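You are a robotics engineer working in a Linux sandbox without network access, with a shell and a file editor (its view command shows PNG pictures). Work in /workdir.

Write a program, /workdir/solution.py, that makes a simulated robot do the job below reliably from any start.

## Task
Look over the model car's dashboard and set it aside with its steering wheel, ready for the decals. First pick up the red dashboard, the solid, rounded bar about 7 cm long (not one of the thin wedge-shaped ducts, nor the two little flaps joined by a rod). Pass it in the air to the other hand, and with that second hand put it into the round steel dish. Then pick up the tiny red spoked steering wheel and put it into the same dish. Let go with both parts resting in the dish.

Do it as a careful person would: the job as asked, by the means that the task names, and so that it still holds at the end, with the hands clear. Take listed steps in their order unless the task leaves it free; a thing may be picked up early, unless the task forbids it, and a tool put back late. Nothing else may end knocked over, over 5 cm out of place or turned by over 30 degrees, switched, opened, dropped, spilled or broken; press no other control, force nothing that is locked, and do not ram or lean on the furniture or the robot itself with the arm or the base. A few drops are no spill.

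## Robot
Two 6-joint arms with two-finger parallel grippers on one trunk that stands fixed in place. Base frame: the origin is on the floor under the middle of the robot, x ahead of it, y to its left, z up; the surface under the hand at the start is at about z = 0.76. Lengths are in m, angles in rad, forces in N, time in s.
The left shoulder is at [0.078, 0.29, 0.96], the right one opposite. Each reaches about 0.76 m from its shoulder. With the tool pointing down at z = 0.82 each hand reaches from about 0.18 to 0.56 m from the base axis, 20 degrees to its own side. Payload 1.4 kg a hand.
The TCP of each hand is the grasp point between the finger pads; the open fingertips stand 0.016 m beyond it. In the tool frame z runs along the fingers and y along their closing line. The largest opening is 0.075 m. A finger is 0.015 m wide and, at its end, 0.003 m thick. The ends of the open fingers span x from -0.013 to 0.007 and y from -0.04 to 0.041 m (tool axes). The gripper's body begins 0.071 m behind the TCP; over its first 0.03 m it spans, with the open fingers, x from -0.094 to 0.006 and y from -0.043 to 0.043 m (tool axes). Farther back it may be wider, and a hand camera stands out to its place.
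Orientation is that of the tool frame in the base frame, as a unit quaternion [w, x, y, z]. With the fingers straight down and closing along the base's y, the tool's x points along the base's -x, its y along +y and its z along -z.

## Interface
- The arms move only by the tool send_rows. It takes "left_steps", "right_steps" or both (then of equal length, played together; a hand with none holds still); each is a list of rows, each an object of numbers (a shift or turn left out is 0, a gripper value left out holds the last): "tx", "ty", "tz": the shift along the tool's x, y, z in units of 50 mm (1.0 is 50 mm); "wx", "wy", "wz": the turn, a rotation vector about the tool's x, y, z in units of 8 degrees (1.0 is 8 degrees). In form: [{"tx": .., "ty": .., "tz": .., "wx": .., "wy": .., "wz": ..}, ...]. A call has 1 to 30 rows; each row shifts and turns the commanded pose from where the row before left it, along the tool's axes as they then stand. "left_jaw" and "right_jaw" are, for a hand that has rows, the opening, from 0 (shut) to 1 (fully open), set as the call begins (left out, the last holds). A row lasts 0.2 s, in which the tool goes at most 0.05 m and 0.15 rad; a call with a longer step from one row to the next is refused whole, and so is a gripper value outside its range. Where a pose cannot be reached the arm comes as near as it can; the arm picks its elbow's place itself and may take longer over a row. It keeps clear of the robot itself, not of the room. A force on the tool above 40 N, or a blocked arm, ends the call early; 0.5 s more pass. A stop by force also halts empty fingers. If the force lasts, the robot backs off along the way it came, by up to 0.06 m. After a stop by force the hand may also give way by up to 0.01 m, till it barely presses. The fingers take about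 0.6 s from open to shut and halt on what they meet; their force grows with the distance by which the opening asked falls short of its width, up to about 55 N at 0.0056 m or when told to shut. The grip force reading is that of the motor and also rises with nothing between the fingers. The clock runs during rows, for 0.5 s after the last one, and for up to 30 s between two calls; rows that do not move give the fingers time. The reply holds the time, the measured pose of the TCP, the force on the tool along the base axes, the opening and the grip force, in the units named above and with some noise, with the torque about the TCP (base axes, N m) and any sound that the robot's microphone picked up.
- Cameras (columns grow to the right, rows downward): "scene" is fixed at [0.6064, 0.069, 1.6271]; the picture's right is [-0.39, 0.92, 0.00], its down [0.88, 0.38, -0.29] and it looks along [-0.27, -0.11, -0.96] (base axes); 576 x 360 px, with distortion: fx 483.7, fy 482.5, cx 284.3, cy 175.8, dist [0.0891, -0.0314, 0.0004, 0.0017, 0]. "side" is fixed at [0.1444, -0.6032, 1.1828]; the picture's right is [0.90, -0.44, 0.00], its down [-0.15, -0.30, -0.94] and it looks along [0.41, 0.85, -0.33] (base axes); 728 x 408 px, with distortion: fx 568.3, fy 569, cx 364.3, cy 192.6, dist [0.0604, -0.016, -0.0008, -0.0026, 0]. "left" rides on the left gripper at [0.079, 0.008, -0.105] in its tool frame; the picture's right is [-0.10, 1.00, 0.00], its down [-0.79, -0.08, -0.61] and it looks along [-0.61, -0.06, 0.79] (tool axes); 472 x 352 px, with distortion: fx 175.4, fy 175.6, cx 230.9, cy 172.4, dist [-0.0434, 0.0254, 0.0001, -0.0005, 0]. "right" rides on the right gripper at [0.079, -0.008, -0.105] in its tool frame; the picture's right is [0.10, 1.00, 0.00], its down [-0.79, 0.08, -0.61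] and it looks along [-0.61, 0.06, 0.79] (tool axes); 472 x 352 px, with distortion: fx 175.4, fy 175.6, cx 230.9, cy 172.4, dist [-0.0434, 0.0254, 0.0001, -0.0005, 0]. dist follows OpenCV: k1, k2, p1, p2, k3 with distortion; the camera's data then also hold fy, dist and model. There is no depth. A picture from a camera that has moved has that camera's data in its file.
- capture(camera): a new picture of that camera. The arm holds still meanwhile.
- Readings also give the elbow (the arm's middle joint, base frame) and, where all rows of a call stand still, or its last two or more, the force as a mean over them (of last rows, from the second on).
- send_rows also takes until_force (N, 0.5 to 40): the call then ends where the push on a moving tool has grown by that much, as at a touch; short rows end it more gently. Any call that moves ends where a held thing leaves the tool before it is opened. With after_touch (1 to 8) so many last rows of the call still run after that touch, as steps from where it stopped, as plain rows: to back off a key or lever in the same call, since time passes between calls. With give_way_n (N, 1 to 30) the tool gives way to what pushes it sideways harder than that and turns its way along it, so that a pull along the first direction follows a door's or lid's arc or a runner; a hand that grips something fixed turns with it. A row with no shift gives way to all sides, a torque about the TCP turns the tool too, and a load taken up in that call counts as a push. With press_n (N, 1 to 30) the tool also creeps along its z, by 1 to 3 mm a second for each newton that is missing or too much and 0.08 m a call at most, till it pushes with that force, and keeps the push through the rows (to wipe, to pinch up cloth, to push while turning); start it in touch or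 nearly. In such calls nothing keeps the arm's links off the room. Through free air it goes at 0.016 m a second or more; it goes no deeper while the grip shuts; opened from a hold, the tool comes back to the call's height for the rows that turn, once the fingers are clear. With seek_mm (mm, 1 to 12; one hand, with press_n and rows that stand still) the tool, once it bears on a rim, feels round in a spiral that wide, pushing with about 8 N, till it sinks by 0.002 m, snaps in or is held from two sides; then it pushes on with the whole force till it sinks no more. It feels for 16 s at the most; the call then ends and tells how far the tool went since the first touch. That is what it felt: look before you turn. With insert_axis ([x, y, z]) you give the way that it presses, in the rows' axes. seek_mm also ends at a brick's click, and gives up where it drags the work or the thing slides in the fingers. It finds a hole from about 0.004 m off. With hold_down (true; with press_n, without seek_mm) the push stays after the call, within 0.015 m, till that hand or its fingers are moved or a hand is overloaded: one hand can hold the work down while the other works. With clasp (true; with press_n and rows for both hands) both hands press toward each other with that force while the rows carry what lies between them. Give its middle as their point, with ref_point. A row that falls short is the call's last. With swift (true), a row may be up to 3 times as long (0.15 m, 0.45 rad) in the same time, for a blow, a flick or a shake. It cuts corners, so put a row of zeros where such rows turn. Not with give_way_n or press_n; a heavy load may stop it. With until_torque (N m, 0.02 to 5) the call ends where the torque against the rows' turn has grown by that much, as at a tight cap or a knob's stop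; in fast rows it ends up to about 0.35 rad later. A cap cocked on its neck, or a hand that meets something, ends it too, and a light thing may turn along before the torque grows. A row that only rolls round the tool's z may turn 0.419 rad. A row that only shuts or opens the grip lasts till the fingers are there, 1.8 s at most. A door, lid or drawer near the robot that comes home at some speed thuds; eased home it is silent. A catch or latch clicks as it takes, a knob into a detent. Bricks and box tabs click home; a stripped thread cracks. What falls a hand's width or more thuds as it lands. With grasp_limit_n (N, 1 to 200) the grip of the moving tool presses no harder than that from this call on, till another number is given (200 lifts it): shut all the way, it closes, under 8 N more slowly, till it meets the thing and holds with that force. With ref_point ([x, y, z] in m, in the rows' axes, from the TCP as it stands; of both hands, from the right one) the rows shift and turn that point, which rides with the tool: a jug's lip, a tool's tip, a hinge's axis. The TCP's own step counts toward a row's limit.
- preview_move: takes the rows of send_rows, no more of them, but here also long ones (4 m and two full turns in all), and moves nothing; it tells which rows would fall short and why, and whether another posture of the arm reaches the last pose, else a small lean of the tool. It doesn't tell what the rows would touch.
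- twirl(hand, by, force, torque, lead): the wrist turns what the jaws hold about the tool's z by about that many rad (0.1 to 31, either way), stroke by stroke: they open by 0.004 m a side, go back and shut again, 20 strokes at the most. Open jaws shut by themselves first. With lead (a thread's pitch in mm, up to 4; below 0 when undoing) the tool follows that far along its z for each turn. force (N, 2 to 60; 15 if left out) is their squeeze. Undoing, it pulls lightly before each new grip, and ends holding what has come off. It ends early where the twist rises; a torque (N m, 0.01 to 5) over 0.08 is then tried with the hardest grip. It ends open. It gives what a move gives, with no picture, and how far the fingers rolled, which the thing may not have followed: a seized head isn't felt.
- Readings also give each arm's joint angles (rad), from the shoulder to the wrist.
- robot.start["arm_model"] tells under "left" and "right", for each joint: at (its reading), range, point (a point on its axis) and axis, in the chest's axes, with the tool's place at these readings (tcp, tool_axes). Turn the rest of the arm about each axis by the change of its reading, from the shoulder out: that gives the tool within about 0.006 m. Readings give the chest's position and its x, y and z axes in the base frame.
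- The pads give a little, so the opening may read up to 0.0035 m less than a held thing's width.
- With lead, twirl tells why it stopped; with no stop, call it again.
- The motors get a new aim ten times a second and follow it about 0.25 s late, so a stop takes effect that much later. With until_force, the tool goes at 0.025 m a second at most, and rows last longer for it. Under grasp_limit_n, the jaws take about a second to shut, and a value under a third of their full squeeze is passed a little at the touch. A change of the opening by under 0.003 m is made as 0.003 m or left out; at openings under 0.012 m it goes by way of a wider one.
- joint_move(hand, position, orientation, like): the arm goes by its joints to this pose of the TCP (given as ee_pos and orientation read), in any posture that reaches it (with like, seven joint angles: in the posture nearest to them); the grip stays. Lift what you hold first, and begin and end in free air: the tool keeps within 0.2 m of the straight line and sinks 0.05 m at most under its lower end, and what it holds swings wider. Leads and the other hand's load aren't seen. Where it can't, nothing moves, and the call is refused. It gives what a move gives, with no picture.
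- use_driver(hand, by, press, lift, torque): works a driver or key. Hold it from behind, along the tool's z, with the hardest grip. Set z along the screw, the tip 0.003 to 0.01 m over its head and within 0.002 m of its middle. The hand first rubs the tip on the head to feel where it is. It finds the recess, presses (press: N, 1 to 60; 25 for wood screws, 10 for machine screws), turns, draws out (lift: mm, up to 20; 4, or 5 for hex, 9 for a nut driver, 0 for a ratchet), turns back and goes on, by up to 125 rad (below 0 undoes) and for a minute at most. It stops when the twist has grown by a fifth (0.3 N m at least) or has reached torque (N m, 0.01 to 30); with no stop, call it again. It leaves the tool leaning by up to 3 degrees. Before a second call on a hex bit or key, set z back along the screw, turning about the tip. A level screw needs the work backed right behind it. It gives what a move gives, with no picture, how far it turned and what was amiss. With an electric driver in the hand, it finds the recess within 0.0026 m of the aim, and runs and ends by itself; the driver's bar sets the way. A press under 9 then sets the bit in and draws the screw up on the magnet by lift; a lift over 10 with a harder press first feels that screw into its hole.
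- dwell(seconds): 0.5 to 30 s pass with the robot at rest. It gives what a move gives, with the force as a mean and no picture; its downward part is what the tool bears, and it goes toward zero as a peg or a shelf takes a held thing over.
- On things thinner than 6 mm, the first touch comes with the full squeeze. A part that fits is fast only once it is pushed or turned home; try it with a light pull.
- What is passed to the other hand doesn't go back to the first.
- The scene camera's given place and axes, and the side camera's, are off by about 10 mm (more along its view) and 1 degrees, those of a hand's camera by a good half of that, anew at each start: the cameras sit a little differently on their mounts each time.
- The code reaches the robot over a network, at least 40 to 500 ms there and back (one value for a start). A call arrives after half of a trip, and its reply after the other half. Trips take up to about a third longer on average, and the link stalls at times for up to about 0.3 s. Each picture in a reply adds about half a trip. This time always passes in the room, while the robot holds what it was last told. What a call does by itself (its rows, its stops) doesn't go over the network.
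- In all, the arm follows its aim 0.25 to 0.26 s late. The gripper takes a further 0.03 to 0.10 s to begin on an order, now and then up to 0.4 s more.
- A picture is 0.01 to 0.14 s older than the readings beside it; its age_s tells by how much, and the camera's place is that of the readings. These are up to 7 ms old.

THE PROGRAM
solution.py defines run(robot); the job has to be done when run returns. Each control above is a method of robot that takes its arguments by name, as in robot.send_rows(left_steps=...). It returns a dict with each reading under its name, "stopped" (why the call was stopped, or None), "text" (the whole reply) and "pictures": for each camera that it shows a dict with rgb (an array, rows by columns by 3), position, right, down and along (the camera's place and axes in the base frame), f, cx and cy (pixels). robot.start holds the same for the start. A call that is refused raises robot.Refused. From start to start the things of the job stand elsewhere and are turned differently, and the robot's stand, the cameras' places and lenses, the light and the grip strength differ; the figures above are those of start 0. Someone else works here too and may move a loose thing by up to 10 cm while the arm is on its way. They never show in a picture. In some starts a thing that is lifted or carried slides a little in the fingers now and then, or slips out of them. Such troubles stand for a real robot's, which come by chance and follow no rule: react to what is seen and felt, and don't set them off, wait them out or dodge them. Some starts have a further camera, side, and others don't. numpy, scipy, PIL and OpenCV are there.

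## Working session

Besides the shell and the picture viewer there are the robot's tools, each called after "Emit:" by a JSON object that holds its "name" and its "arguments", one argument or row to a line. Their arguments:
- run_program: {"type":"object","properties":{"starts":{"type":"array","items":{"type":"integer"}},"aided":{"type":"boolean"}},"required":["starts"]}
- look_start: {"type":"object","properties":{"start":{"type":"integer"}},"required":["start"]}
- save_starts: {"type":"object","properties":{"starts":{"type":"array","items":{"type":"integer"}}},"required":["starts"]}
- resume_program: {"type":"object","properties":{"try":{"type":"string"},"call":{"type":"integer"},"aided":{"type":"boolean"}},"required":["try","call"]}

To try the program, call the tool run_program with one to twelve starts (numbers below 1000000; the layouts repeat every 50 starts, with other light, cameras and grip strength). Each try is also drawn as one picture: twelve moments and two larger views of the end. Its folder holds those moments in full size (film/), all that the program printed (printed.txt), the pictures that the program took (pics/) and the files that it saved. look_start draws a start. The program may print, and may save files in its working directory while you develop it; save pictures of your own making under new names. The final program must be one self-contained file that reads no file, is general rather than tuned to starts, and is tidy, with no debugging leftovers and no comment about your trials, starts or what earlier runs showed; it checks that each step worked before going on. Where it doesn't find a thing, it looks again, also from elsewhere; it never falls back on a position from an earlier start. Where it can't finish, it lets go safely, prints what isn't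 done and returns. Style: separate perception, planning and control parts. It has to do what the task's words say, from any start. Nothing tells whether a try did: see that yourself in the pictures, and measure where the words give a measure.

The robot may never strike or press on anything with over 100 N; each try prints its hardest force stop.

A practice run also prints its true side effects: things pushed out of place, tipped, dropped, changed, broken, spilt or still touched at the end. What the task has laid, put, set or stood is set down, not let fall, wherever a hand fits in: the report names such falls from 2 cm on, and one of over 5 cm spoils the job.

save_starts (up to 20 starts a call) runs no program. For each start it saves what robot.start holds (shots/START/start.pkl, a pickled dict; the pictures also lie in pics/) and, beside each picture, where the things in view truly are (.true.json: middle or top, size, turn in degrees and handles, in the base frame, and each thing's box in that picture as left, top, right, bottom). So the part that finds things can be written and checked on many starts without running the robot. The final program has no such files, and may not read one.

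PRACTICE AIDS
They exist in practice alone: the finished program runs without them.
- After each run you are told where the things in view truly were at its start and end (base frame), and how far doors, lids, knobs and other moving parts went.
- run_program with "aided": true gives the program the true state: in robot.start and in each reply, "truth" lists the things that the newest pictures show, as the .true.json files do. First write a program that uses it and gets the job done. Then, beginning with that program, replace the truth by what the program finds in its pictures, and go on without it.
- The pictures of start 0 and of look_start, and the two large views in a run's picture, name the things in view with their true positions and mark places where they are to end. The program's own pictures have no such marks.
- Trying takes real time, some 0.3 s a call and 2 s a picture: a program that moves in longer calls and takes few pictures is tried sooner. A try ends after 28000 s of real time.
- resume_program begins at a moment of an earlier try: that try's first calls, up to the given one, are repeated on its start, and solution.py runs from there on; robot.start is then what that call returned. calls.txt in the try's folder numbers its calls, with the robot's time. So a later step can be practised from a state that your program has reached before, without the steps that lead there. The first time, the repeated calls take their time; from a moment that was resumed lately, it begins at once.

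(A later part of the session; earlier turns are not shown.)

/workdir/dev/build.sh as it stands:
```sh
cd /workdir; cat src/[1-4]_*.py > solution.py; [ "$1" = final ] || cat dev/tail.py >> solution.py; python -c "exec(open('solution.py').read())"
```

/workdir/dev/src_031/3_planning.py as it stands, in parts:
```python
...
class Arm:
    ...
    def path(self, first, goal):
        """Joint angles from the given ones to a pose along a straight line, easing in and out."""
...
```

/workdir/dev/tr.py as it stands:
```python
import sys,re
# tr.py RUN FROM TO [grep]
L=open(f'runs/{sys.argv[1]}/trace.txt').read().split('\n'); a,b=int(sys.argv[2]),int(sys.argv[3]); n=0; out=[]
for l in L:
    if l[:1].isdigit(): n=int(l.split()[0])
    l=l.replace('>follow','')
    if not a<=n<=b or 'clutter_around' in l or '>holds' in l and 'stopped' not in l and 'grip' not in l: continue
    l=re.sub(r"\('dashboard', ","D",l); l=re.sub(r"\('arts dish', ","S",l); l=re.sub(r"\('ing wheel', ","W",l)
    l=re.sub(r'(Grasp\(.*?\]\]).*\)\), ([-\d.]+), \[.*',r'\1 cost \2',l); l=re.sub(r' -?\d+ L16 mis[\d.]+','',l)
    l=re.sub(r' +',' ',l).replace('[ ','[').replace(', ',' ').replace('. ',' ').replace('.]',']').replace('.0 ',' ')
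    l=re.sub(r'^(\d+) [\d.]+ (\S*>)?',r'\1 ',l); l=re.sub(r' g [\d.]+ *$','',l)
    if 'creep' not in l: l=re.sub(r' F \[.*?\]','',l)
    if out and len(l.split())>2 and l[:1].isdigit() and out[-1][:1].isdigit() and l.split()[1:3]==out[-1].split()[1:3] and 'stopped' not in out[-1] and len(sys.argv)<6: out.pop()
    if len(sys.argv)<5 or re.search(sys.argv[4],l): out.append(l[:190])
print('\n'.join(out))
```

Emit:
{"name": "run_program", "arguments": {
  "starts": [303,305,307,309,311,313,315,317,319,321,324,327]
}}

```text
start 303: the program ran to its end; ended at 332 s after 170 calls; force stops 0; side effects: none; picture: runs/033_start303/film.png
truly, at the start (base frame, m): red dashboard middle [0.429, 0.166, 0.765], turned -149.0 degrees; steel parts dish middle [0.579, -0.03, 0.768], turned 105.0 degrees; red steering wheel middle [0.505, -0.228, 0.762], turned -55.0 degrees; tweezers leaf middle [0.551, -0.25, 0.763], turned to -0.0 degrees (shut 0.0, open 4.0); steel tweezers middle [0.556, -0.25, 0.764], turned -90.0 degrees; grey sanding stick middle [0.565, 0.45, 0.762], turned -86.0 degrees; red cabin tub middle [0.606, 0.102, 0.771], turned -70.0 degrees
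truly, at the end (base frame, m): red dashboard middle [0.576, -0.032, 0.771], turned 109.0 degrees; steel parts dish middle [0.577, -0.032, 0.768], turned 108.0 degrees; red steering wheel middle [0.557, -0.031, 0.766], turned 23.0 degrees; tweezers leaf middle [0.551, -0.25, 0.763], turned to -0.0 degrees (shut 0.0, open 4.0); steel tweezers middle [0.556, -0.25, 0.764], turned -90.0 degrees; open kit box middle [0.485, -0.715, 0.784], turned 180.0 degrees; red body shell middle [0.445, -0.761, 0.782], turned -92.0 degrees
truly, parts that move: tweezers leaf turns from 0 (shut) to 4 (open) degrees: -0 at the start, -0 to -0 on the way, -0 at the end
Both parts lie in the dish.

start 305: the program ran to its end; ended at 336 s after 181 calls; force stops 0; side effects: none; picture: runs/033_start305/film.png
truly, at the start (base frame, m): red dashboard middle [0.432, 0.015, 0.765], turned -16.0 degrees; steel parts dish middle [0.531, -0.12, 0.768], turned 134.0 degrees; red steering wheel middle [0.477, -0.331, 0.762], turned -173.0 degrees; grey sanding stick middle [0.515, 0.4, 0.762], turned -86.0 degrees; tweezers leaf middle [0.501, -0.3, 0.763], turned to -0.0 degrees (shut 0.0, open 4.0); steel tweezers middle [0.506, -0.3, 0.764], turned -90.0 degrees; steel paint stirrer middle [0.582, 0.578, 0.761], turned 0.0 degrees; yellow cement brush middle [0.601, 0.606, 0.763], turned 3.0 degrees; wide green paintbrush middle [0.596, 0.633, 0.763], turned -2.0 degrees; turntable platter middle [0.37, 0.79, 0.789], turned to 0.0 degrees (shut 0.0, open 360.0); display turntable middle [0.359, 0.79, 0.773], turned -90.0 degrees; fine blue paintbrush middle [0.601, 0.658, 0.763], turned -6.0 degrees
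truly, at the end (base frame, m): red dashboard middle [0.534, -0.119, 0.77], turned -63.0 degrees; steel parts dish middle [0.528, -0.121, 0.768], turned 134.0 degrees; red steering wheel middle [0.511, -0.127, 0.766], turned -144.0 degrees; grey sanding stick middle [0.515, 0.4, 0.762], turned -86.0 degrees; tweezers leaf middle [0.501, -0.3, 0.763], turned to -0.0 degrees (shut 0.0, open 4.0); steel tweezers middle [0.506, -0.3, 0.764], turned -90.0 degrees; steel paint stirrer middle [0.582, 0.578, 0.761], turned 0.0 degrees; turntable platter middle [0.37, 0.79, 0.789], turned to 0.0 degrees (shut 0.0, open 360.0); display turntable middle [0.359, 0.79, 0.773], turned -90.0 degrees; kit box lid middle [0.645, -0.482, 0.78], turned 0.0 degrees; open kit box middle [0.435, -0.765, 0.784], turned 180.0 degrees; clear window piece middle [0.488, -0.739, 0.767], turned -170.0 degrees; yellow cement brush middle [0.601, 0.606, 0.763], turned 3.0 degrees; red body shell middle [0.395, -0.811, 0.782], turned -92.0 degrees
truly, parts that move: tweezers leaf turns from 0 (shut) to 4 (open) degrees: -0 at the start, -0 to -0 on the way, -0 at the end; turntable platter turns from 0 (shut) to 360 (open) degrees: 0 at the start, 0 to 0 on the way, 0 at the end
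Both parts lie in the dish.

start 307: the program ran to its end; ended at 347 s after 179 calls; force stops 0; side effects: none; picture: runs/033_start307/film.png
truly, at the start (base frame, m): red dashboard middle [0.448, 0.146, 0.765], turned -125.0 degrees; steel parts dish middle [0.539, -0.018, 0.768], turned 101.0 degrees; red steering wheel middle [0.452, 0.021, 0.762], turned -124.0 degrees; tweezers leaf middle [0.501, -0.2, 0.763], turned to -0.0 degrees (shut 0.0, open 4.0); steel tweezers middle [0.506, -0.2, 0.764], turned -90.0 degrees; red cabin tub middle [0.556, 0.152, 0.771], turned -70.0 degrees
truly, at the end (base frame, m): red dashboard middle [0.538, -0.021, 0.773], turned 89.0 degrees; steel parts dish middle [0.535, -0.019, 0.768], turned 106.0 degrees; red steering wheel middle [0.515, -0.012, 0.766], turned 62.0 degrees; open kit box middle [0.435, -0.665, 0.784], turned 180.0 degrees; red body shell middle [0.395, -0.711, 0.782], turned -92.0 degrees; clear window piece middle [0.488, -0.639, 0.767], turned -170.0 degrees; tweezers leaf middle [0.501, -0.2, 0.763], turned to -0.0 degrees (shut 0.0, open 4.0); steel tweezers middle [0.506, -0.2, 0.764], turned -90.0 degrees; rear silver model wheel middle [0.463, -0.687, 0.767], turned -90.0 degrees; rear model tyre middle [0.463, -0.687, 0.767], turned -90.0 degrees; front silver model wheel middle [0.505, -0.67, 0.765], turned -90.0 degrees; kit box lid middle [0.645, -0.382, 0.78], turned 0.0 degrees; rear silver model wheel middle [0.501, -0.71, 0.767], turned -90.0 degrees; rear model tyre middle [0.501, -0.71, 0.767], turned -90.0 degrees; front silver model wheel middle [0.485, -0.745, 0.765], turned -90.0 degrees; red cabin tub middle [0.556, 0.152, 0.771], turned -70.0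 degrees
truly, parts that move: tweezers leaf turns from 0 (shut) to 4 (open) degrees: -0 at the start, -0 to -0 on the way, -0 at the end
Setback: the part is not where it was seen.
Both parts lie in the dish.

start 309: the program ran to its end; ended at 324 s after 176 calls; force stops 0; side effects: none; picture: runs/033_start309/film.png
truly, at the start (base frame, m): red dashboard middle [0.502, 0.091, 0.765], turned -176.0 degrees; steel parts dish middle [0.588, -0.095, 0.768], turned 126.0 degrees; red steering wheel middle [0.477, -0.154, 0.762], turned 36.0 degrees; tweezers leaf middle [0.551, -0.25, 0.763], turned to -0.0 degrees (shut 0.0, open 4.0); steel tweezers middle [0.556, -0.25, 0.764], turned -90.0 degrees; red cabin tub middle [0.606, 0.102, 0.771], turned -70.0 degrees
truly, at the end (base frame, m): red dashboard middle [0.592, -0.096, 0.771], turned 126.0 degrees; steel parts dish middle [0.587, -0.096, 0.768], turned 127.0 degrees; red steering wheel middle [0.572, -0.106, 0.766], turned 96.0 degrees; grey sanding stick middle [0.565, 0.45, 0.762], turned -86.0 degrees; tweezers leaf middle [0.551, -0.25, 0.763], turned to -0.0 degrees (shut 0.0, open 4.0); steel tweezers middle [0.556, -0.25, 0.764], turned -90.0 degrees; open kit box middle [0.485, -0.715, 0.784], turned 180.0 degrees; red body shell middle [0.445, -0.761, 0.782], turned -92.0 degrees; clear window piece middle [0.538, -0.689, 0.767], turned -170.0 degrees
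truly, parts that move: tweezers leaf turns from 0 (shut) to 4 (open) degrees: -0 at the start, -0 to -0 on the way, -0 at the end
Both parts lie in the dish.

start 311: the program ran to its end; ended at 333 s after 180 calls; force stops 0; side effects: none; picture: runs/033_start311/film.png
truly, at the start (base frame, m): red dashboard middle [0.361, 0.226, 0.765], turned 114.0 degrees; steel parts dish middle [0.529, 0.019, 0.768], turned 41.0 degrees; red steering wheel middle [0.412, -0.045, 0.762], turned -22.0 degrees; red cabin tub middle [0.556, 0.153, 0.771], turned -70.0 degrees; steel tweezers middle [0.506, -0.2, 0.764], turned -90.0 degrees; tweezers leaf middle [0.502, -0.2, 0.763], turned to -0.0 degrees (shut 0.0, open 4.0); grey sanding stick middle [0.515, 0.5, 0.762], turned -86.0 degrees; red car seat middle [0.675, 0.301, 0.771], turned -150.0 degrees; left-hand red intake duct middle [0.697, 0.265, 0.765], turned -52.0 degrees; small clear bag middle [0.68, 0.088, 0.763]; red headlamp cover pair middle [0.708, 0.076, 0.761], turned -99.0 degrees
truly, at the end (base frame, m): red dashboard middle [0.532, 0.021, 0.771], turned 137.0 degrees; steel parts dish middle [0.526, 0.019, 0.768], turned 43.0 degrees; red steering wheel middle [0.517, 0.008, 0.766], turned 57.0 degrees; grey sanding stick middle [0.515, 0.5, 0.762], turned -86.0 degrees; open kit box middle [0.435, -0.665, 0.784], turned -180.0 degrees; red body shell middle [0.395, -0.71, 0.782], turned -92.0 degrees; clear window piece middle [0.488, -0.639, 0.767], turned -170.0 degrees; tweezers leaf middle [0.502, -0.2, 0.763], turned to -0.0 degrees (shut 0.0, open 4.0); rear silver model wheel middle [0.463, -0.687, 0.767], turned -90.0 degrees; rear model tyre middle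 [0.463, -0.687, 0.767], turned -90.0 degrees; steel tweezers middle [0.506, -0.2, 0.764], turned -90.0 degrees; rear silver model wheel middle [0.501, -0.71, 0.767], turned -90.0 degrees; rear model tyre middle [0.501, -0.71, 0.767], turned -90.0 degrees; kit box lid middle [0.645, -0.382, 0.78], turned 0.0 degrees; front silver model wheel middle [0.485, -0.745, 0.765], turned -90.0 degrees; red cabin tub middle [0.556, 0.153, 0.771], turned -70.0 degrees
truly, parts that move: tweezers leaf turns from 0 (shut) to 4 (open) degrees: -0 at the start, -0 to -0 on the way, -0 at the end
Both parts lie in the dish.

start 313: the program ran to its end; ended at 447 s after 229 calls; force stops 0; side effects: none; picture: runs/033_start313/film.png
truly, at the start (base frame, m): red dashboard middle [0.498, 0.152, 0.765], turned 2.0 degrees; steel parts dish middle [0.639, -0.066, 0.768], turned 67.0 degrees; red steering wheel middle [0.473, -0.094, 0.762], turned 165.0 degrees; grey sanding stick middle [0.615, 0.45, 0.762], turned -86.0 degrees; tweezers leaf middle [0.601, -0.25, 0.763], turned to -0.0 degrees (shut 0.0, open 4.0); steel tweezers middle [0.606, -0.25, 0.764], turned -90.0 degrees; turntable button middle [0.361, 0.84, 0.776], slid to -0.0 (shut 0.0, open 0.002)
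truly, at the end (base frame, m): red dashboard middle [0.632, -0.069, 0.771], turned -75.0 degrees; steel parts dish middle [0.631, -0.069, 0.768], turned 69.0 degrees; red steering wheel middle [0.613, -0.068, 0.766], turned 155.0 degrees; grey sanding stick middle [0.615, 0.45, 0.762], turned -86.0 degrees; tweezers leaf middle [0.601, -0.25, 0.763], turned to -0.0 degrees (shut 0.0, open 4.0); steel tweezers middle [0.606, -0.25, 0.764], turned -90.0 degrees; red body shell middle [0.495, -0.761, 0.782], turned -92.0 degrees; open kit box middle [0.535, -0.715, 0.784], turned 180.0 degrees
truly, parts that move: tweezers leaf turns from 0 (shut) to 4 (open) degrees: -0 at the start, -0 to -0 on the way, -0 at the end; turntable button slides from 0 (shut) to 2 (open) mm: -0 at the start, -0 to -0 on the way, -0 at the end
Setback: the part is not where it was seen.
Both parts lie in the dish.

start 315: the program ran to its end; ended at 330 s after 176 calls; force stops 0; side effects: none; picture: runs/033_start315/film.png
truly, at the start (base frame, m): red dashboard middle [0.545, 0.074, 0.765], turned 27.0 degrees; steel parts dish middle [0.625, -0.077, 0.768], turned 147.0 degrees; red steering wheel middle [0.572, -0.179, 0.762], turned 43.0 degrees; tweezers leaf middle [0.601, -0.3, 0.763], turned to -0.0 degrees (shut 0.0, open 4.0); steel tweezers middle [0.606, -0.3, 0.764], turned -90.0 degrees; grey sanding stick middle [0.615, 0.4, 0.762], turned -86.0 degrees; turntable button middle [0.361, 0.79, 0.776], slid to -0.0 (shut 0.0, open 0.002)
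truly, at the end (base frame, m): red dashboard middle [0.625, -0.076, 0.773], turned -91.0 degrees; steel parts dish middle [0.622, -0.078, 0.768], turned 147.0 degrees; red steering wheel middle [0.607, -0.078, 0.766], turned 104.0 degrees; grey sanding stick middle [0.615, 0.4, 0.762], turned -86.0 degrees; tweezers leaf middle [0.601, -0.3, 0.763], turned to -0.0 degrees (shut 0.0, open 4.0); steel tweezers middle [0.606, -0.3, 0.764], turned -90.0 degrees
truly, parts that move: tweezers leaf turns from 0 (shut) to 4 (open) degrees: -0 at the start, -0 to -0 on the way, -0 at the end; turntable button slides from 0 (shut) to 2 (open) mm: -0 at the start, -0 to -0 on the way, -0 at the end
Both parts lie in the dish.

start 317: the program ran to its end; ended at 384 s after 164 calls; force stops 0; side effects: none; picture: runs/033_start317/film.png
truly, at the start (base frame, m): red dashboard middle [0.487, 0.188, 0.765], turned 179.0 degrees; steel parts dish middle [0.601, -0.061, 0.768], turned -116.0 degrees; red steering wheel middle [0.439, -0.206, 0.762], turned -67.0 degrees; tweezers leaf middle [0.551, -0.2, 0.763], turned to -0.0 degrees (shut 0.0, open 4.0); steel tweezers middle [0.556, -0.2, 0.764], turned -90.0 degrees; grey sanding stick middle [0.565, 0.5, 0.762], turned -86.0 degrees; kit box lid middle [0.695, -0.382, 0.78], turned 0.0 degrees
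truly, at the end (base frame, m): red dashboard middle [0.597, -0.066, 0.773], turned 121.0 degrees; steel parts dish middle [0.6, -0.065, 0.768], turned -116.0 degrees; red steering wheel middle [0.582, -0.076, 0.766], turned 54.0 degrees; red body shell middle [0.445, -0.711, 0.782], turned -92.0 degrees; open kit box middle [0.485, -0.665, 0.784], turned 180.0 degrees; tweezers leaf middle [0.551, -0.2, 0.763], turned to -0.0 degrees (shut 0.0, open 4.0); steel tweezers middle [0.556, -0.2, 0.764], turned -90.0 degrees
truly, parts that move: tweezers leaf turns from 0 (shut) to 4 (open) degrees: -0 at the start, -0 to -0 on the way, -0 at the end
Both parts lie in the dish.

start 319: the program ran to its end; ended at 391 s after 172 calls; force stops 0; side effects: none; picture: runs/033_start319/film.png
truly, at the start (base frame, m): red dashboard middle [0.533, 0.133, 0.765], turned 83.0 degrees; steel parts dish middle [0.637, -0.07, 0.768], turned -101.0 degrees; red steering wheel middle [0.52, -0.08, 0.762], turned 15.0 degrees; tweezers leaf middle [0.601, -0.25, 0.763], turned to -0.0 degrees (shut 0.0, open 4.0); steel tweezers middle [0.606, -0.25, 0.764], turned -90.0 degrees; red cabin tub middle [0.656, 0.102, 0.771], turned -70.0 degrees
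truly, at the end (base frame, m): red dashboard middle [0.634, -0.068, 0.771], turned 114.0 degrees; steel parts dish middle [0.634, -0.067, 0.768], turned -102.0 degrees; red steering wheel middle [0.616, -0.07, 0.767], turned 4.0 degrees; grey sanding stick middle [0.615, 0.45, 0.762], turned -86.0 degrees; tweezers leaf middle [0.601, -0.25, 0.763], turned to -0.0 degrees (shut 0.0, open 4.0); steel tweezers middle [0.606, -0.25, 0.764], turned -90.0 degrees; red body shell middle [0.495, -0.761, 0.782], turned -92.0 degrees; open kit box middle [0.535, -0.715, 0.784], turned 180.0 degrees
truly, parts that move: tweezers leaf turns from 0 (shut) to 4 (open) degrees: -0 at the start, -0 to -0 on the way, -0 at the end
Both parts lie in the dish.

start 321: the program ran to its end; ended at 394 s after 173 calls; force stops 0; side effects: none; picture: runs/033_start321/film.png
truly, at the start (base frame, m): red dashboard middle [0.52, 0.198, 0.765], turned 84.0 degrees; steel parts dish middle [0.599, -0.068, 0.768], turned 99.0 degrees; red steering wheel middle [0.462, -0.065, 0.762], turned -127.0 degrees; steel tweezers middle [0.556, -0.25, 0.764], turned -90.0 degrees; tweezers leaf middle [0.552, -0.25, 0.763], turned to -0.0 degrees (shut 0.0, open 4.0); grey sanding stick middle [0.565, 0.45, 0.762], turned -86.0 degrees; red cabin tub middle [0.606, 0.103, 0.771], turned -70.0 degrees; turntable platter middle [0.42, 0.84, 0.789], turned to 0.0 degrees (shut 0.0, open 360.0)
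truly, at the end (base frame, m): red dashboard middle [0.601, -0.068, 0.772], turned 114.0 degrees; steel parts dish middle [0.599, -0.071, 0.768], turned 105.0 degrees; red steering wheel middle [0.583, -0.074, 0.766], turned -118.0 degrees; grey sanding stick middle [0.565, 0.45, 0.762], turned -86.0 degrees; tweezers leaf middle [0.552, -0.25, 0.763], turned to -0.0 degrees (shut 0.0, open 4.0); steel tweezers middle [0.556, -0.25, 0.764], turned -90.0 degrees; open kit box middle [0.485, -0.715, 0.784], turned -180.0 degrees; red body shell middle [0.445, -0.76, 0.782], turned -92.0 degrees; clear window piece middle [0.538, -0.689, 0.767], turned -170.0 degrees; rear silver model wheel middle [0.513, -0.737, 0.767], turned -90.0 degrees; rear model tyre middle [0.513, -0.737, 0.767], turned -90.0 degrees
truly, parts that move: tweezers leaf turns from 0 (shut) to 4 (open) degrees: -0 at the start, -0 to -0 on the way, -0 at the end; turntable platter turns from 0 (shut) to 360 (open) degrees: 0 at the start, 0 to 0 on the way, 0 at the end
Both parts lie in the dish.

start 324: the program ran to its end; ended at 358 s after 174 calls; force stops 0; side effects: none; picture: runs/033_start324/film.png
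truly, at the start (base frame, m): red dashboard middle [0.441, 0.137, 0.765], turned 42.0 degrees; steel parts dish middle [0.524, -0.027, 0.768], turned -21.0 degrees; red steering wheel middle [0.382, -0.115, 0.762], turned 132.0 degrees; steel tweezers middle [0.506, -0.25, 0.764], turned -90.0 degrees; red cabin tub middle [0.556, 0.103, 0.771], turned -70.0 degrees; tweezers leaf middle [0.502, -0.25, 0.763], turned to -0.0 degrees (shut 0.0, open 4.0); small clear bag middle [0.68, 0.038, 0.763]; red car seat middle [0.675, 0.251, 0.771], turned -150.0 degrees; grey sanding stick middle [0.515, 0.45, 0.762], turned -86.0 degrees; left-hand red intake duct middle [0.697, 0.215, 0.765], turned -52.0 degrees; black chassis pan middle [0.717, -0.105, 0.77], turned -90.0 degrees
truly, at the end (base frame, m): red dashboard middle [0.518, -0.029, 0.769], turned -49.0 degrees; steel parts dish middle [0.515, -0.031, 0.768], turned -21.0 degrees; red steering wheel middle [0.502, -0.043, 0.766], turned -171.0 degrees; grey sanding stick middle [0.515, 0.45, 0.762], turned -86.0 degrees; tweezers leaf middle [0.502, -0.25, 0.763], turned to -0.0 degrees (shut 0.0, open 4.0); steel tweezers middle [0.506, -0.25, 0.764], turned -90.0 degrees; open kit box middle [0.435, -0.715, 0.784], turned -180.0 degrees; red body shell middle [0.395, -0.76, 0.782], turned -92.0 degrees; clear window piece middle [0.488, -0.689, 0.767], turned -170.0 degrees; rear silver model wheel middle [0.463, -0.737, 0.767], turned -90.0 degrees; rear model tyre middle [0.463, -0.737, 0.767], turned -90.0 degrees; kit box lid middle [0.645, -0.432, 0.78], turned 0.0 degrees; front silver model wheel middle [0.505, -0.72, 0.765], turned -90.0 degrees; steel paint stirrer middle [0.581, 0.628, 0.761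], turned 0.0 degrees
truly, parts that move: tweezers leaf turns from 0 (shut) to 4 (open) degrees: -0 at the start, -0 to -0 on the way, -0 at the end
Both parts lie in the dish.

start 327: the program ran to its end; ended at 317 s after 170 calls; force stops 0; side effects: none; picture: runs/033_start327/film.png
truly, at the start (base frame, m): red dashboard middle [0.514, 0.198, 0.765], turned -9.0 degrees; steel parts dish middle [0.605, -0.031, 0.768], turned -175.0 degrees; red steering wheel middle [0.424, -0.09, 0.762], turned 56.0 degrees; grey sanding stick middle [0.565, 0.45, 0.762], turned -86.0 degrees; turntable button middle [0.311, 0.84, 0.776], slid to -0.0 (shut 0.0, open 0.002); steel tweezers middle [0.556, -0.25, 0.764], turned -90.0 degrees; tweezers leaf middle [0.551, -0.25, 0.763], turned to -0.0 degrees (shut 0.0, open 4.0); turntable platter middle [0.42, 0.84, 0.789], turned to 0.0 degrees (shut 0.0, open 360.0); display turntable middle [0.409, 0.84, 0.773], turned -90.0 degrees
truly, at the end (base frame, m): red dashboard middle [0.6, -0.031, 0.774], turned -79.0 degrees; steel parts dish middle [0.601, -0.031, 0.768], turned -173.0 degrees; red steering wheel middle [0.586, -0.028, 0.766], turned -167.0 degrees; grey sanding stick middle [0.565, 0.45, 0.762], turned -86.0 degrees; tweezers leaf middle [0.551, -0.25, 0.763], turned to -0.0 degrees (shut 0.0, open 4.0); steel tweezers middle [0.556, -0.25, 0.764], turned -90.0 degrees; open kit box middle [0.485, -0.715, 0.784], turned 180.0 degrees; red body shell middle [0.445, -0.761, 0.782], turned -92.0 degrees; clear window piece middle [0.538, -0.689, 0.767], turned -170.0 degrees
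truly, parts that move: turntable button slides from 0 (shut) to 2 (open) mm: -0 at the start, -0 to -0 on the way, -0 at the end; tweezers leaf turns from 0 (shut) to 4 (open) degrees: -0 at the start, -0 to -0 on the way, -0 at the end; turntable platter turns from 0 (shut) to 360 (open) degrees: 0 at the start, 0 to 0 on the way, 0 at the end
Both parts lie in the dish.
```

```bash
cd /workdir && python dev/health.py runs/033_* 2>&1 | cut -c1-220; for s in 307 313; do echo == $s; grep -B12 -A10 'Setback' runs/033_start$s/trace.txt | grep -v 'plan_\|_cost' | cut -c1-170; done
```

```text
033_start303 cal [0.91 0.95] ho [0.89 0.93 0.98] ++ drop nan@nan nan@nan grips l13.3 r5.8 r16.3 F8 M0.2 
033_start305 cal [0.94 0.86] ho [0.86 0.85 0.84] ++ drop nan@nan nan@nan grips l12.7 r8.6 r16.6 F7 M0.2 
033_start307 cal [0.95 0.93] ho [0.87 0.91 0.85] ++ drop nan@nan nan@nan grips l18.0 r6.2 r16.4 F9 M0.3 
033_start309 cal [0.94 0.92] ho [0.88 0.84 0.73 0.79] ++ drop nan@nan nan@nan grips l12.8 r5.9 r16.2 F9 M0.2 
033_start311 cal [0.97 0.86] ho [0.85 0.94 0.97] ++ drop nan@nan nan@nan grips l18.1 r7.0 r15.6 F11 M0.3 
033_start313 cal [0.92 0.9 ] ho [0.85 0.86 0.81] ++ drop nan@nan nan@nan grips l13.0 r8.8 r16.6 F8 M0.2 
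033_start315 cal [0.91 0.85] ho [0.74 0.81 0.76 0.74] ++ drop nan@nan nan@nan grips l13.0 r8.6 r16.6 F10 M0.2 
033_start317 cal [0.87 0.93] ho [0.94 0.76 0.78] ++ drop nan@nan nan@nan grips l14.4 r5.9 r15.5 F9 M0.1 
033_start319 cal [0.91 0.94] ho [0.89 0.93 0.85] ++ drop nan@nan nan@nan grips l12.9 r9.5 r15.8 F8 M0.2 
033_start321 cal [0.95 0.91] ho [0.88 0.92 0.94] ++ drop nan@nan nan@nan grips l12.9 r5.9 r16.8 F9 M0.2 
033_start324 cal [0.94 0.94] ho [0.85 0.89 0.86] ++ drop nan@nan nan@nan grips l13.1 r8.7 r16.6 F11 M0.2 
033_start327 cal [0.95 0.95] ho [0.87 0.88 0.8 ] ++ drop nan@nan nan@nan grips l13.0 r8.6 r16.6 F8 M0.2 
== 307
    clutter_around arr(458, 2)
14 33.9 pick_up>set_opening l 1 [[447.  136.2 836.1] ypr[-123.   -0. -179.]] F [0.8, 0.2, 0.5] w 36.0 g 0.0  
15 36.3 pick_up>travel l 9 [[447.2 138.8 805.2] ypr[-128.    0. -180.]] F [-1.3, 0.1, 1.6] w 36.0 g 0.1  
16 38.1 pick_up>travel l 6 [[446.2 138.3 801.6] ypr[-128.    0. -180.]] F [-0.3, -0.6, 2.1] w 36.0 g 0.1  
17 left []
    find_dashboards ()
18 40.6 pick_up>travel l 9 [[444.7 138.8 832. ] ypr[-128.   -0.  180.]] F [4.4, -2.1, -1.2] w 36.0 g 0.0  
19 42.4 pick_up>travel l 6 [[443.8 138.9 834.9] ypr[-128.   -0.  179.]] F [0.1, 0.6, -2.5] w 36.0 g 0.0  
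20 43.5 pick_up>set_opening l 1 [[444.3 138.6 836. ] ypr[-127.   -0.  180.]] F [1.5, -0.5, -1.5] w 75.0 g 0.1  
21 left []
    find_dashboards ()
    !! Setback: the part is not where it was seen.
22 50.3 park>travel l 30 [[278.6 380.1 934.6] ypr[-172.    0.  180.]] F [3.8, -0.5, 1.0] w 75.0 g 0.0  
23 53.3 park>travel l 12 [[248.2 419.  947.8] ypr[-180.   -0. -180.]] F [0.7, 0.2, -1.3] w 75.0 g 0.0  
24 scene []
    find_dashboards (Part([432.   53.1] -132 L69 mis0.1 up[-0. -0.]))
== 313
138 258.1 pick_up>travel r 30 [[298.4 -20.6 864. ] ypr[-62.   0. 180.]] F [-2.3, -3.4, 0.7] w 74.6 g 0.1  
139 262.1 pick_up>travel r 17 [[317.5 118.8 835.6] ypr[-20.   0. 180.]] F [-1.9, -4.9, 0.2] w 74.6 g 0.1  
140 262.9 pick_up>set_opening r 1 [[317.5 118.8 835.6] ypr[-20.   0. 180.]] F [-2.4, -6.1, -0.1] w 74.6 g 0.0  
141 right []
    find_wheels ()
    !! Setback: the part is not where it was seen.
142 269.6 inspect_dish>travel r 28 [[606.3 -69.2 847.7] ypr[ -55.  -14. -159.]] F [-5.8, -2.0, -0.6] w 74.6 g 0.0  
143 270.4 inspect_dish>set_opening r 1 [[606.3 -69.2 847.7] ypr[ -55.  -14. -159.]] F [-4.9, -2.7, -0.1] w 74.6 g 0.0  
144 right []
    locate_dish Dish([ 0.6404 -0.072   0.7742])
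    survey_dish Contents(arr(2465, 2), True, False)
    find_wheels ()
    wheels_beside ()
145 277.6 inspect_dish>travel r 30 [[608.1 -84.8 838.3] ypr[-155.   28. -179.]] F [6.0, 3.0, 1.0] w 74.6 g 0.2  
146 284.2 inspect_dish>travel r 30 [[610.6 -99.4 839.8] ypr[107. -13. 155.]] F [4.2, 0.7, -1.5] w 74.6 g 0.1  
147 285.0 inspect_dish>set_opening r 1 [[610.7 -99.4 839.8] ypr[107. -13. 155.]] F [4.6, 1.7, -1.0] w 74.6 g 0.1  
```

```bash
cd /workdir && python dev/tr.py 033_start313 128 200 'scene|find_wheels|Setback' | cut -c1-170; sh dev/build.sh final && cmp solution.py dev/solution_033.py && echo final-build-ok && md5sum solution.py
```

```text
 find_wheels ()
137 scene []
 find_wheels (Part([318 119] 94 L15 mis183.7 up[-0 -0]) Part([82 -363.5] 6 L15 mis184 up[-0 -0]) Part([498.5 -93 ] -4 L15 mis185.6 up[-0 -0]))
 find_wheels ()
 !! Setback: the part is not where it was seen.
 find_wheels ()
 find_wheels ()
151 scene []
 find_wheels (Part([498.5 -94 ] -4 L15 mis183.6 up[-0 -0]))
 find_wheels (Part([468.5 -93 ] 96 L15 mis274.8 up[2.9 1.2]))
 find_wheels (Part([468 -92] 94 L15 mis274.7 up[2.4 0 ]))
 find_wheels (Part([502.5 -45 ] -83 L15 mis274.9 up[0.6 0 ]))
 find_wheels (Part([502 -45.5] -86 L15 mis274.7 up[-0.6 0.1]))
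 find_wheels (Part([503 -44.5] -86 L15 mis274.7 up[2.9 -1.8]))
 find_wheels (Part([507 -48.5] 96 L15 mis274.7 up[-0.4 -2.2]))
 find_wheels (Part([508.5 -50.5] -90 L15 mis274.9 up[1.9 -1.2]))
 find_wheels (Part([508.5 -49.5] -90 L15 mis274.9 up[0.2 -1 ]))
final-build-ok
6f6e8afbff6fd6253376de351b4035d6  solution.py
```

Emit:
{"name": "run_program", "arguments": {
  "starts": [30,31,32,33,34,35,36,37,38,39]
}}

```text
start 30: the program ran to its end; ended at 352 s after 181 calls; force stops 0; side effects: none; picture: runs/034_start30/film.png
truly, at the start (base frame, m): red dashboard middle [0.438, 0.135, 0.765], turned 162.0 degrees; steel parts dish middle [0.519, -0.034, 0.768], turned -15.0 degrees; red steering wheel middle [0.435, 0.034, 0.762], turned 20.0 degrees; grey sanding stick middle [0.515, 0.5, 0.762], turned -86.0 degrees; tweezers leaf middle [0.501, -0.2, 0.763], turned to -0.0 degrees (shut 0.0, open 4.0); steel tweezers middle [0.506, -0.2, 0.764], turned -90.0 degrees; steel paint stirrer middle [0.582, 0.678, 0.761], turned 0.0 degrees
truly, at the end (base frame, m): red dashboard middle [0.517, -0.035, 0.771], turned 133.0 degrees; steel parts dish middle [0.516, -0.034, 0.768], turned -12.0 degrees; red steering wheel middle [0.5, -0.04, 0.767], turned 103.0 degrees; grey sanding stick middle [0.515, 0.5, 0.762], turned -86.0 degrees; open kit box middle [0.435, -0.665, 0.784], turned 180.0 degrees; red body shell middle [0.395, -0.711, 0.782], turned -92.0 degrees; clear window piece middle [0.488, -0.639, 0.767], turned -170.0 degrees; tweezers leaf middle [0.501, -0.2, 0.763], turned to -0.0 degrees (shut 0.0, open 4.0); steel tweezers middle [0.506, -0.2, 0.764], turned -90.0 degrees; rear silver model wheel middle [0.463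, -0.687, 0.767], turned -90.0 degrees; rear model tyre middle [0.463, -0.687, 0.767], turned -90.0 degrees; front silver model wheel middle [0.505, -0.67, 0.765], turned -90.0 degrees; kit box lid middle [0.645, -0.382, 0.78], turned 0.0 degrees; rear silver model wheel middle [0.501, -0.71, 0.767], turned -90.0 degrees; rear model tyre middle [0.501, -0.71, 0.767], turned -90.0 degrees; red cabin tub middle [0.556, 0.152, 0.771], turned -70.0 degrees
truly, parts that move: tweezers leaf turns from 0 (shut) to 4 (open) degrees: -0 at the start, -0 to -0 on the way, -0 at the end
Both parts lie in the dish.

start 31: the program ran to its end; ended at 371 s after 186 calls; force stops 0; side effects: none; picture: runs/034_start31/film.png
truly, at the start (base frame, m): red dashboard middle [0.469, 0.15, 0.765], turned -88.0 degrees; steel parts dish middle [0.578, -0.117, 0.768], turned 13.0 degrees; red steering wheel middle [0.517, -0.282, 0.762], turned -37.0 degrees; tweezers leaf middle [0.551, -0.25, 0.763], turned to -0.0 degrees (shut 0.0, open 4.0); steel tweezers middle [0.556, -0.25, 0.764], turned -90.0 degrees; grey sanding stick middle [0.565, 0.45, 0.762], turned -86.0 degrees; red cabin tub middle [0.606, 0.102, 0.771], turned -70.0 degrees
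truly, at the end (base frame, m): red dashboard middle [0.577, -0.119, 0.773], turned -100.0 degrees; steel parts dish middle [0.579, -0.119, 0.768], turned 14.0 degrees; red steering wheel middle [0.601, -0.119, 0.766], turned -64.0 degrees; grey sanding stick middle [0.565, 0.45, 0.762], turned -86.0 degrees; tweezers leaf middle [0.551, -0.25, 0.763], turned to -0.0 degrees (shut 0.0, open 4.0); steel tweezers middle [0.556, -0.25, 0.764], turned -90.0 degrees; open kit box middle [0.485, -0.715, 0.784], turned 180.0 degrees; red body shell middle [0.445, -0.761, 0.782], turned -92.0 degrees; clear window piece middle [0.538, -0.689, 0.767], turned -170.0 degrees
truly, parts that move: tweezers leaf turns from 0 (shut) to 4 (open) degrees: -0 at the start, -0 to -0 on the way, -0 at the end
Setback: the part is not where it was seen.
Both parts lie in the dish.

start 32: the program ran to its end; ended at 290 s after 162 calls; force stops 0; side effects: none; picture: runs/034_start32/film.png
truly, at the start (base frame, m): red dashboard middle [0.526, 0.113, 0.765], turned 96.0 degrees; steel parts dish middle [0.609, -0.06, 0.768], turned -98.0 degrees; red steering wheel middle [0.525, -0.277, 0.762], turned 120.0 degrees; grey sanding stick middle [0.565, 0.45, 0.762], turned -86.0 degrees; tweezers leaf middle [0.551, -0.25, 0.763], turned to -0.0 degrees (shut 0.0, open 4.0); steel tweezers middle [0.556, -0.25, 0.764], turned -90.0 degrees
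truly, at the end (base frame, m): red dashboard middle [0.61, -0.06, 0.772], turned 113.0 degrees; steel parts dish middle [0.607, -0.062, 0.768], turned -94.0 degrees; red steering wheel middle [0.594, -0.065, 0.767], turned 149.0 degrees; tweezers leaf middle [0.551, -0.25, 0.763], turned to -0.0 degrees (shut 0.0, open 4.0); steel tweezers middle [0.556, -0.25, 0.764], turned -90.0 degrees; open kit box middle [0.485, -0.715, 0.784], turned 180.0 degrees; red body shell middle [0.445, -0.761, 0.782], turned -92.0 degrees; clear window piece middle [0.538, -0.689, 0.767], turned -170.0 degrees
truly, parts that move: tweezers leaf turns from 0 (shut) to 4 (open) degrees: -0 at the start, -0 to -0 on the way, -0 at the end
Both parts lie in the dish.

start 33: the program ran to its end; ended at 303 s after 152 calls; force stops 0; side effects: none; picture: runs/034_start33/film.png
truly, at the start (base frame, m): red dashboard middle [0.414, 0.151, 0.765], turned -59.0 degrees; steel parts dish middle [0.591, -0.047, 0.768], turned 60.0 degrees; red steering wheel middle [0.427, -0.136, 0.762], turned 53.0 degrees; tweezers leaf middle [0.551, -0.25, 0.763], turned to -0.0 degrees (shut 0.0, open 4.0); steel tweezers middle [0.556, -0.25, 0.764], turned -90.0 degrees; grey sanding stick middle [0.565, 0.45, 0.762], turned -86.0 degrees; turntable button middle [0.311, 0.84, 0.776], slid to -0.0 (shut 0.0, open 0.002)
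truly, at the end (base frame, m): red dashboard middle [0.592, -0.046, 0.77], turned -72.0 degrees; steel parts dish middle [0.587, -0.048, 0.768], turned 62.0 degrees; red steering wheel middle [0.571, -0.049, 0.766], turned -10.0 degrees; grey sanding stick middle [0.565, 0.45, 0.762], turned -86.0 degrees; tweezers leaf middle [0.551, -0.25, 0.763], turned to -0.0 degrees (shut 0.0, open 4.0); steel tweezers middle [0.556, -0.25, 0.764], turned -90.0 degrees; open kit box middle [0.485, -0.715, 0.784], turned 180.0 degrees; red body shell middle [0.445, -0.761, 0.782], turned -92.0 degrees
truly, parts that move: tweezers leaf turns from 0 (shut) to 4 (open) degrees: -0 at the start, -0 to -0 on the way, -0 at the end; turntable button slides from 0 (shut) to 2 (open) mm: -0 at the start, -0 to -0 on the way, -0 at the end
Both parts lie in the dish.

start 34: the program ran to its end; ended at 333 s after 161 calls; force stops 0; side effects: none; picture: runs/034_start34/film.png
truly, at the start (base frame, m): red dashboard middle [0.381, 0.159, 0.765], turned -93.0 degrees; steel parts dish middle [0.53, 0.0, 0.768], turned 170.0 degrees; red steering wheel middle [0.371, -0.038, 0.762], turned 148.0 degrees; steel tweezers middle [0.506, -0.2, 0.764], turned -90.0 degrees; tweezers leaf middle [0.501, -0.2, 0.763], turned to -0.0 degrees (shut 0.0, open 4.0); red cabin tub middle [0.556, 0.152, 0.771], turned -70.0 degrees; black chassis pan middle [0.717, -0.055, 0.77], turned -90.0 degrees
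truly, at the end (base frame, m): red dashboard middle [0.532, 0.0, 0.773], turned -46.0 degrees; steel parts dish middle [0.526, -0.002, 0.768], turned 168.0 degrees; red steering wheel middle [0.515, -0.018, 0.766], turned -118.0 degrees; grey sanding stick middle [0.515, 0.5, 0.762], turned -86.0 degrees; open kit box middle [0.435, -0.665, 0.784], turned 180.0 degrees; red body shell middle [0.395, -0.711, 0.782], turned -92.0 degrees; clear window piece middle [0.488, -0.639, 0.767], turned -170.0 degrees; tweezers leaf middle [0.501, -0.2, 0.763], turned to -0.0 degrees (shut 0.0, open 4.0); rear silver model wheel middle [0.463, -0.687, 0.767], turned -90.0 degrees; rear model tyre middle [0.463, -0.687, 0.767], turned -90.0 degrees; steel tweezers middle [0.506, -0.2, 0.764], turned -90.0 degrees; front silver model wheel middle [0.505, -0.67, 0.765], turned -90.0 degrees; rear silver model wheel middle [0.501, -0.71, 0.767], turned -90.0 degrees; rear model tyre middle [0.501, -0.71, 0.767], turned -90.0 degrees; kit box lid middle [0.645, -0.382, 0.78], turned 0.0 degrees; red cabin tub middle [0.556, 0.152, 0.771], turned -70.0 degrees
truly, parts that move: tweezers leaf turns from 0 (shut) to 4 (open) degrees: -0 at the start, -0 to -0 on the way, -0 at the end
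Both parts lie in the dish.

start 35: the program ran to its end; ended at 393 s after 207 calls; force stops 0; side effects: none; picture: runs/034_start35/film.png
truly, at the start (base frame, m): red dashboard middle [0.535, 0.187, 0.765], turned -80.0 degrees; steel parts dish middle [0.653, 0.0, 0.768], turned 10.0 degrees; red steering wheel middle [0.539, -0.013, 0.762], turned -166.0 degrees; tweezers leaf middle [0.602, -0.2, 0.763], turned to -0.0 degrees (shut 0.0, open 4.0); steel tweezers middle [0.606, -0.2, 0.764], turned -90.0 degrees; red cabin tub middle [0.656, 0.153, 0.771], turned -70.0 degrees
truly, at the end (base frame, m): red dashboard middle [0.648, 0.0, 0.773], turned -68.0 degrees; steel parts dish middle [0.649, 0.0, 0.768], turned 11.0 degrees; red steering wheel middle [0.639, -0.012, 0.766], turned -83.0 degrees; red body shell middle [0.495, -0.71, 0.782], turned -92.0 degrees; open kit box middle [0.535, -0.665, 0.784], turned -180.0 degrees; grey sanding stick middle [0.615, 0.5, 0.762], turned -86.0 degrees
truly, parts that move: tweezers leaf turns from 0 (shut) to 4 (open) degrees: -0 at the start, -0 to -0 on the way, -0 at the end
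Both parts lie in the dish.

start 36: the program ran to its end; ended at 355 s after 188 calls; force stops 0; side effects: none; picture: runs/034_start36/film.png
truly, at the start (base frame, m): red dashboard middle [0.539, 0.205, 0.765], turned 97.0 degrees; steel parts dish middle [0.656, -0.095, 0.768], turned 12.0 degrees; red steering wheel middle [0.503, -0.234, 0.762], turned -39.0 degrees; tweezers leaf middle [0.601, -0.25, 0.763], turned to -0.0 degrees (shut 0.0, open 4.0); grey sanding stick middle [0.615, 0.45, 0.762], turned -86.0 degrees; steel tweezers middle [0.606, -0.25, 0.764], turned -90.0 degrees
truly, at the end (base frame, m): red dashboard middle [0.655, -0.098, 0.773], turned 101.0 degrees; steel parts dish middle [0.653, -0.1, 0.768], turned 13.0 degrees; red steering wheel middle [0.636, -0.105, 0.766], turned 85.0 degrees; grey sanding stick middle [0.615, 0.45, 0.762], turned -86.0 degrees; tweezers leaf middle [0.601, -0.25, 0.763], turned to -0.0 degrees (shut 0.0, open 4.0); steel tweezers middle [0.606, -0.25, 0.764], turned -90.0 degrees; red body shell middle [0.495, -0.761, 0.782], turned -92.0 degrees; open kit box middle [0.535, -0.715, 0.784], turned 180.0 degrees
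truly, parts that move: tweezers leaf turns from 0 (shut) to 4 (open) degrees: -0 at the start, -0 to -0 on the way, -0 at the end
Both parts lie in the dish.

start 37: the program ran to its end; ended at 285 s after 157 calls; force stops 0; side effects: none; picture: runs/034_start37/film.png
truly, at the start (base frame, m): red dashboard middle [0.435, 0.163, 0.765], turned -87.0 degrees; steel parts dish middle [0.552, -0.071, 0.768], turned 83.0 degrees; red steering wheel middle [0.335, -0.115, 0.762], turned -98.0 degrees; grey sanding stick middle [0.515, 0.5, 0.762], turned -86.0 degrees; tweezers leaf middle [0.501, -0.2, 0.763], turned to -0.0 degrees (shut 0.0, open 4.0); steel tweezers middle [0.506, -0.2, 0.764], turned -90.0 degrees; steel paint stirrer middle [0.582, 0.678, 0.761], turned 0.0 degrees
truly, at the end (base frame, m): red dashboard middle [0.55, -0.079, 0.768], turned -56.0 degrees; steel parts dish middle [0.55, -0.078, 0.768], turned 85.0 degrees; red steering wheel middle [0.535, -0.09, 0.766], turned -69.0 degrees; grey sanding stick middle [0.515, 0.5, 0.762], turned -86.0 degrees; open kit box middle [0.435, -0.665, 0.784], turned 180.0 degrees; red body shell middle [0.395, -0.711, 0.782], turned -92.0 degrees; tweezers leaf middle [0.501, -0.2, 0.763], turned to -0.0 degrees (shut 0.0, open 4.0); steel tweezers middle [0.506, -0.2, 0.764], turned -90.0 degrees; rear silver model wheel middle [0.463, -0.687, 0.767], turned -90.0 degrees; rear model tyre middle [0.463, -0.687, 0.767], turned -90.0 degrees; kit box lid middle [0.645, -0.382, 0.78], turned 0.0 degrees; rear model tyre middle [0.501, -0.71, 0.767], turned -90.0 degrees; front silver model wheel middle [0.485, -0.745, 0.765], turned -90.0 degrees; red cabin tub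 middle [0.556, 0.152, 0.771], turned -70.0 degrees
truly, parts that move: tweezers leaf turns from 0 (shut) to 4 (open) degrees: -0 at the start, -0 to -0 on the way, -0 at the end
Both parts lie in the dish.

start 38: the program ran to its end; ended at 337 s after 165 calls; force stops 0; side effects: none; picture: runs/034_start38/film.png
truly, at the start (base frame, m): red dashboard middle [0.526, 0.204, 0.765], turned 88.0 degrees; steel parts dish middle [0.571, -0.064, 0.768], turned -112.0 degrees; red steering wheel middle [0.483, -0.176, 0.762], turned -6.0 degrees; steel tweezers middle [0.556, -0.25, 0.764], turned -90.0 degrees; tweezers leaf middle [0.551, -0.25, 0.763], turned to -0.0 degrees (shut 0.0, open 4.0); grey sanding stick middle [0.565, 0.45, 0.762], turned -86.0 degrees; red cabin tub middle [0.606, 0.102, 0.771], turned -70.0 degrees
truly, at the end (base frame, m): red dashboard middle [0.573, -0.064, 0.771], turned 128.0 degrees; steel parts dish middle [0.569, -0.064, 0.768], turned -112.0 degrees; red steering wheel middle [0.557, -0.077, 0.766], turned 53.0 degrees; grey sanding stick middle [0.565, 0.45, 0.762], turned -86.0 degrees; tweezers leaf middle [0.551, -0.25, 0.763], turned to -0.0 degrees (shut 0.0, open 4.0); steel tweezers middle [0.556, -0.25, 0.764], turned -90.0 degrees; open kit box middle [0.485, -0.715, 0.784], turned 180.0 degrees; red body shell middle [0.445, -0.761, 0.782], turned -92.0 degrees; clear window piece middle [0.538, -0.689, 0.767], turned -170.0 degrees
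truly, parts that move: tweezers leaf turns from 0 (shut) to 4 (open) degrees: -0 at the start, -0 to -0 on the way, -0 at the end
Both parts lie in the dish.

start 39: the program ran to its end; ended at 395 s after 200 calls; force stops 0; side effects: none; picture: runs/034_start39/film.png
truly, at the start (base frame, m): red dashboard middle [0.507, 0.092, 0.765], turned -133.0 degrees; steel parts dish middle [0.606, -0.083, 0.768], turned 13.0 degrees; red steering wheel middle [0.486, -0.127, 0.762], turned -25.0 degrees; steel tweezers middle [0.556, -0.3, 0.764], turned -90.0 degrees; tweezers leaf middle [0.551, -0.3, 0.763], turned to -0.0 degrees (shut 0.0, open 4.0); grey sanding stick middle [0.565, 0.4, 0.762], turned -86.0 degrees; red cabin tub middle [0.606, 0.052, 0.771], turned -70.0 degrees; turntable button middle [0.311, 0.79, 0.776], slid to -0.0 (shut 0.0, open 0.002); turntable platter middle [0.42, 0.79, 0.789], turned to 0.0 degrees (shut 0.0, open 360.0); display turntable middle [0.409, 0.79, 0.773], turned -90.0 degrees
truly, at the end (base frame, m): red dashboard middle [0.609, -0.082, 0.772], turned 113.0 degrees; steel parts dish middle [0.607, -0.083, 0.768], turned 14.0 degrees; red steering wheel middle [0.591, -0.089, 0.766], turned 97.0 degrees; tweezers leaf middle [0.551, -0.3, 0.763], turned to -0.0 degrees (shut 0.0, open 4.0); steel tweezers middle [0.556, -0.3, 0.764], turned -90.0 degrees
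truly, parts that move: tweezers leaf turns from 0 (shut) to 4 (open) degrees: -0 at the start, -0 to -0 on the way, -0 at the end; turntable button slides from 0 (shut) to 2 (open) mm: -0 at the start, -0 to -0 on the way, -0 at the end; turntable platter turns from 0 (shut) to 360 (open) degrees: 0 at the start, 0 to 0 on the way, 0 at the end
Both parts lie in the dish.
```

```bash
cd /workdir && ls runs/034_start31 runs/034_start31/film; ls runs/034_start31/pics | grep png | tr '\n' ' '; cat > dev/ends.py <<'E'
import sys,glob,cv2,numpy as np,os
rows=[]
for r in sys.argv[1:]:
    P=sorted(glob.glob(r+'/pics/*.png')); cam=[os.path.basename(p)[:-4].split('_')[1] for p in P]
    first=[i for i in range(4,len(P)-3) if {cam[i],cam[i+1]}=={'left','right'} and cam[i]==cam[i+2] and cam[i+1]==cam[i+3]]
    i=first[0]
    while i in first: i+=2
    last=[p for p,c in zip(P,cam) if c in('left','right')][-1]
    ims=[cv2.resize(cv2.imread(p)[70:290,116:356],(320,293)) for p in (P[i+1],last)]
    cv2.putText(ims[0],r.split('start')[1],(5,22),0,.8,(0,255,255),2); rows.append(np.hstack(ims))
if len(rows)%2: rows.append(0*rows[0])
cv2.imwrite('dev/ends.png',np.vstack([np.hstack(rows[i:i+2]) for i in range(0,len(rows),2)]))
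E
python dev/ends.py runs/034_*
```

```text
runs/034_start31:
calls.txt
film
film.png
pics
printed.txt
solution.py

runs/034_start31/film:
00_0s.png
01_17s.png
02_38s.png
03_64s.png
04_86s.png
05_111s.png
06_141s.png
07_170s.png
08_212s.png
09_262s.png
10_309s.png
11_371s.png
000_left.png 000_right.png 000_scene.png 000_side.png 002_left.png 004_right.png 009_scene.png 010_scene.png 015_left.png 019_scene.png 024_left.png 030_left.png 035_left.png 052_left.png 072_left.png 073_right.png 077_left.png 078_right.png 094_left.png 095_right.png 110_right.png 114_right.png 119_right.png 141_right.png 147_right.png 150_scene.png 154_right.png 159_right.png 163_right.png 180_right.png 193_right.png 196_right.png 213_right.png 218_right.png 
```

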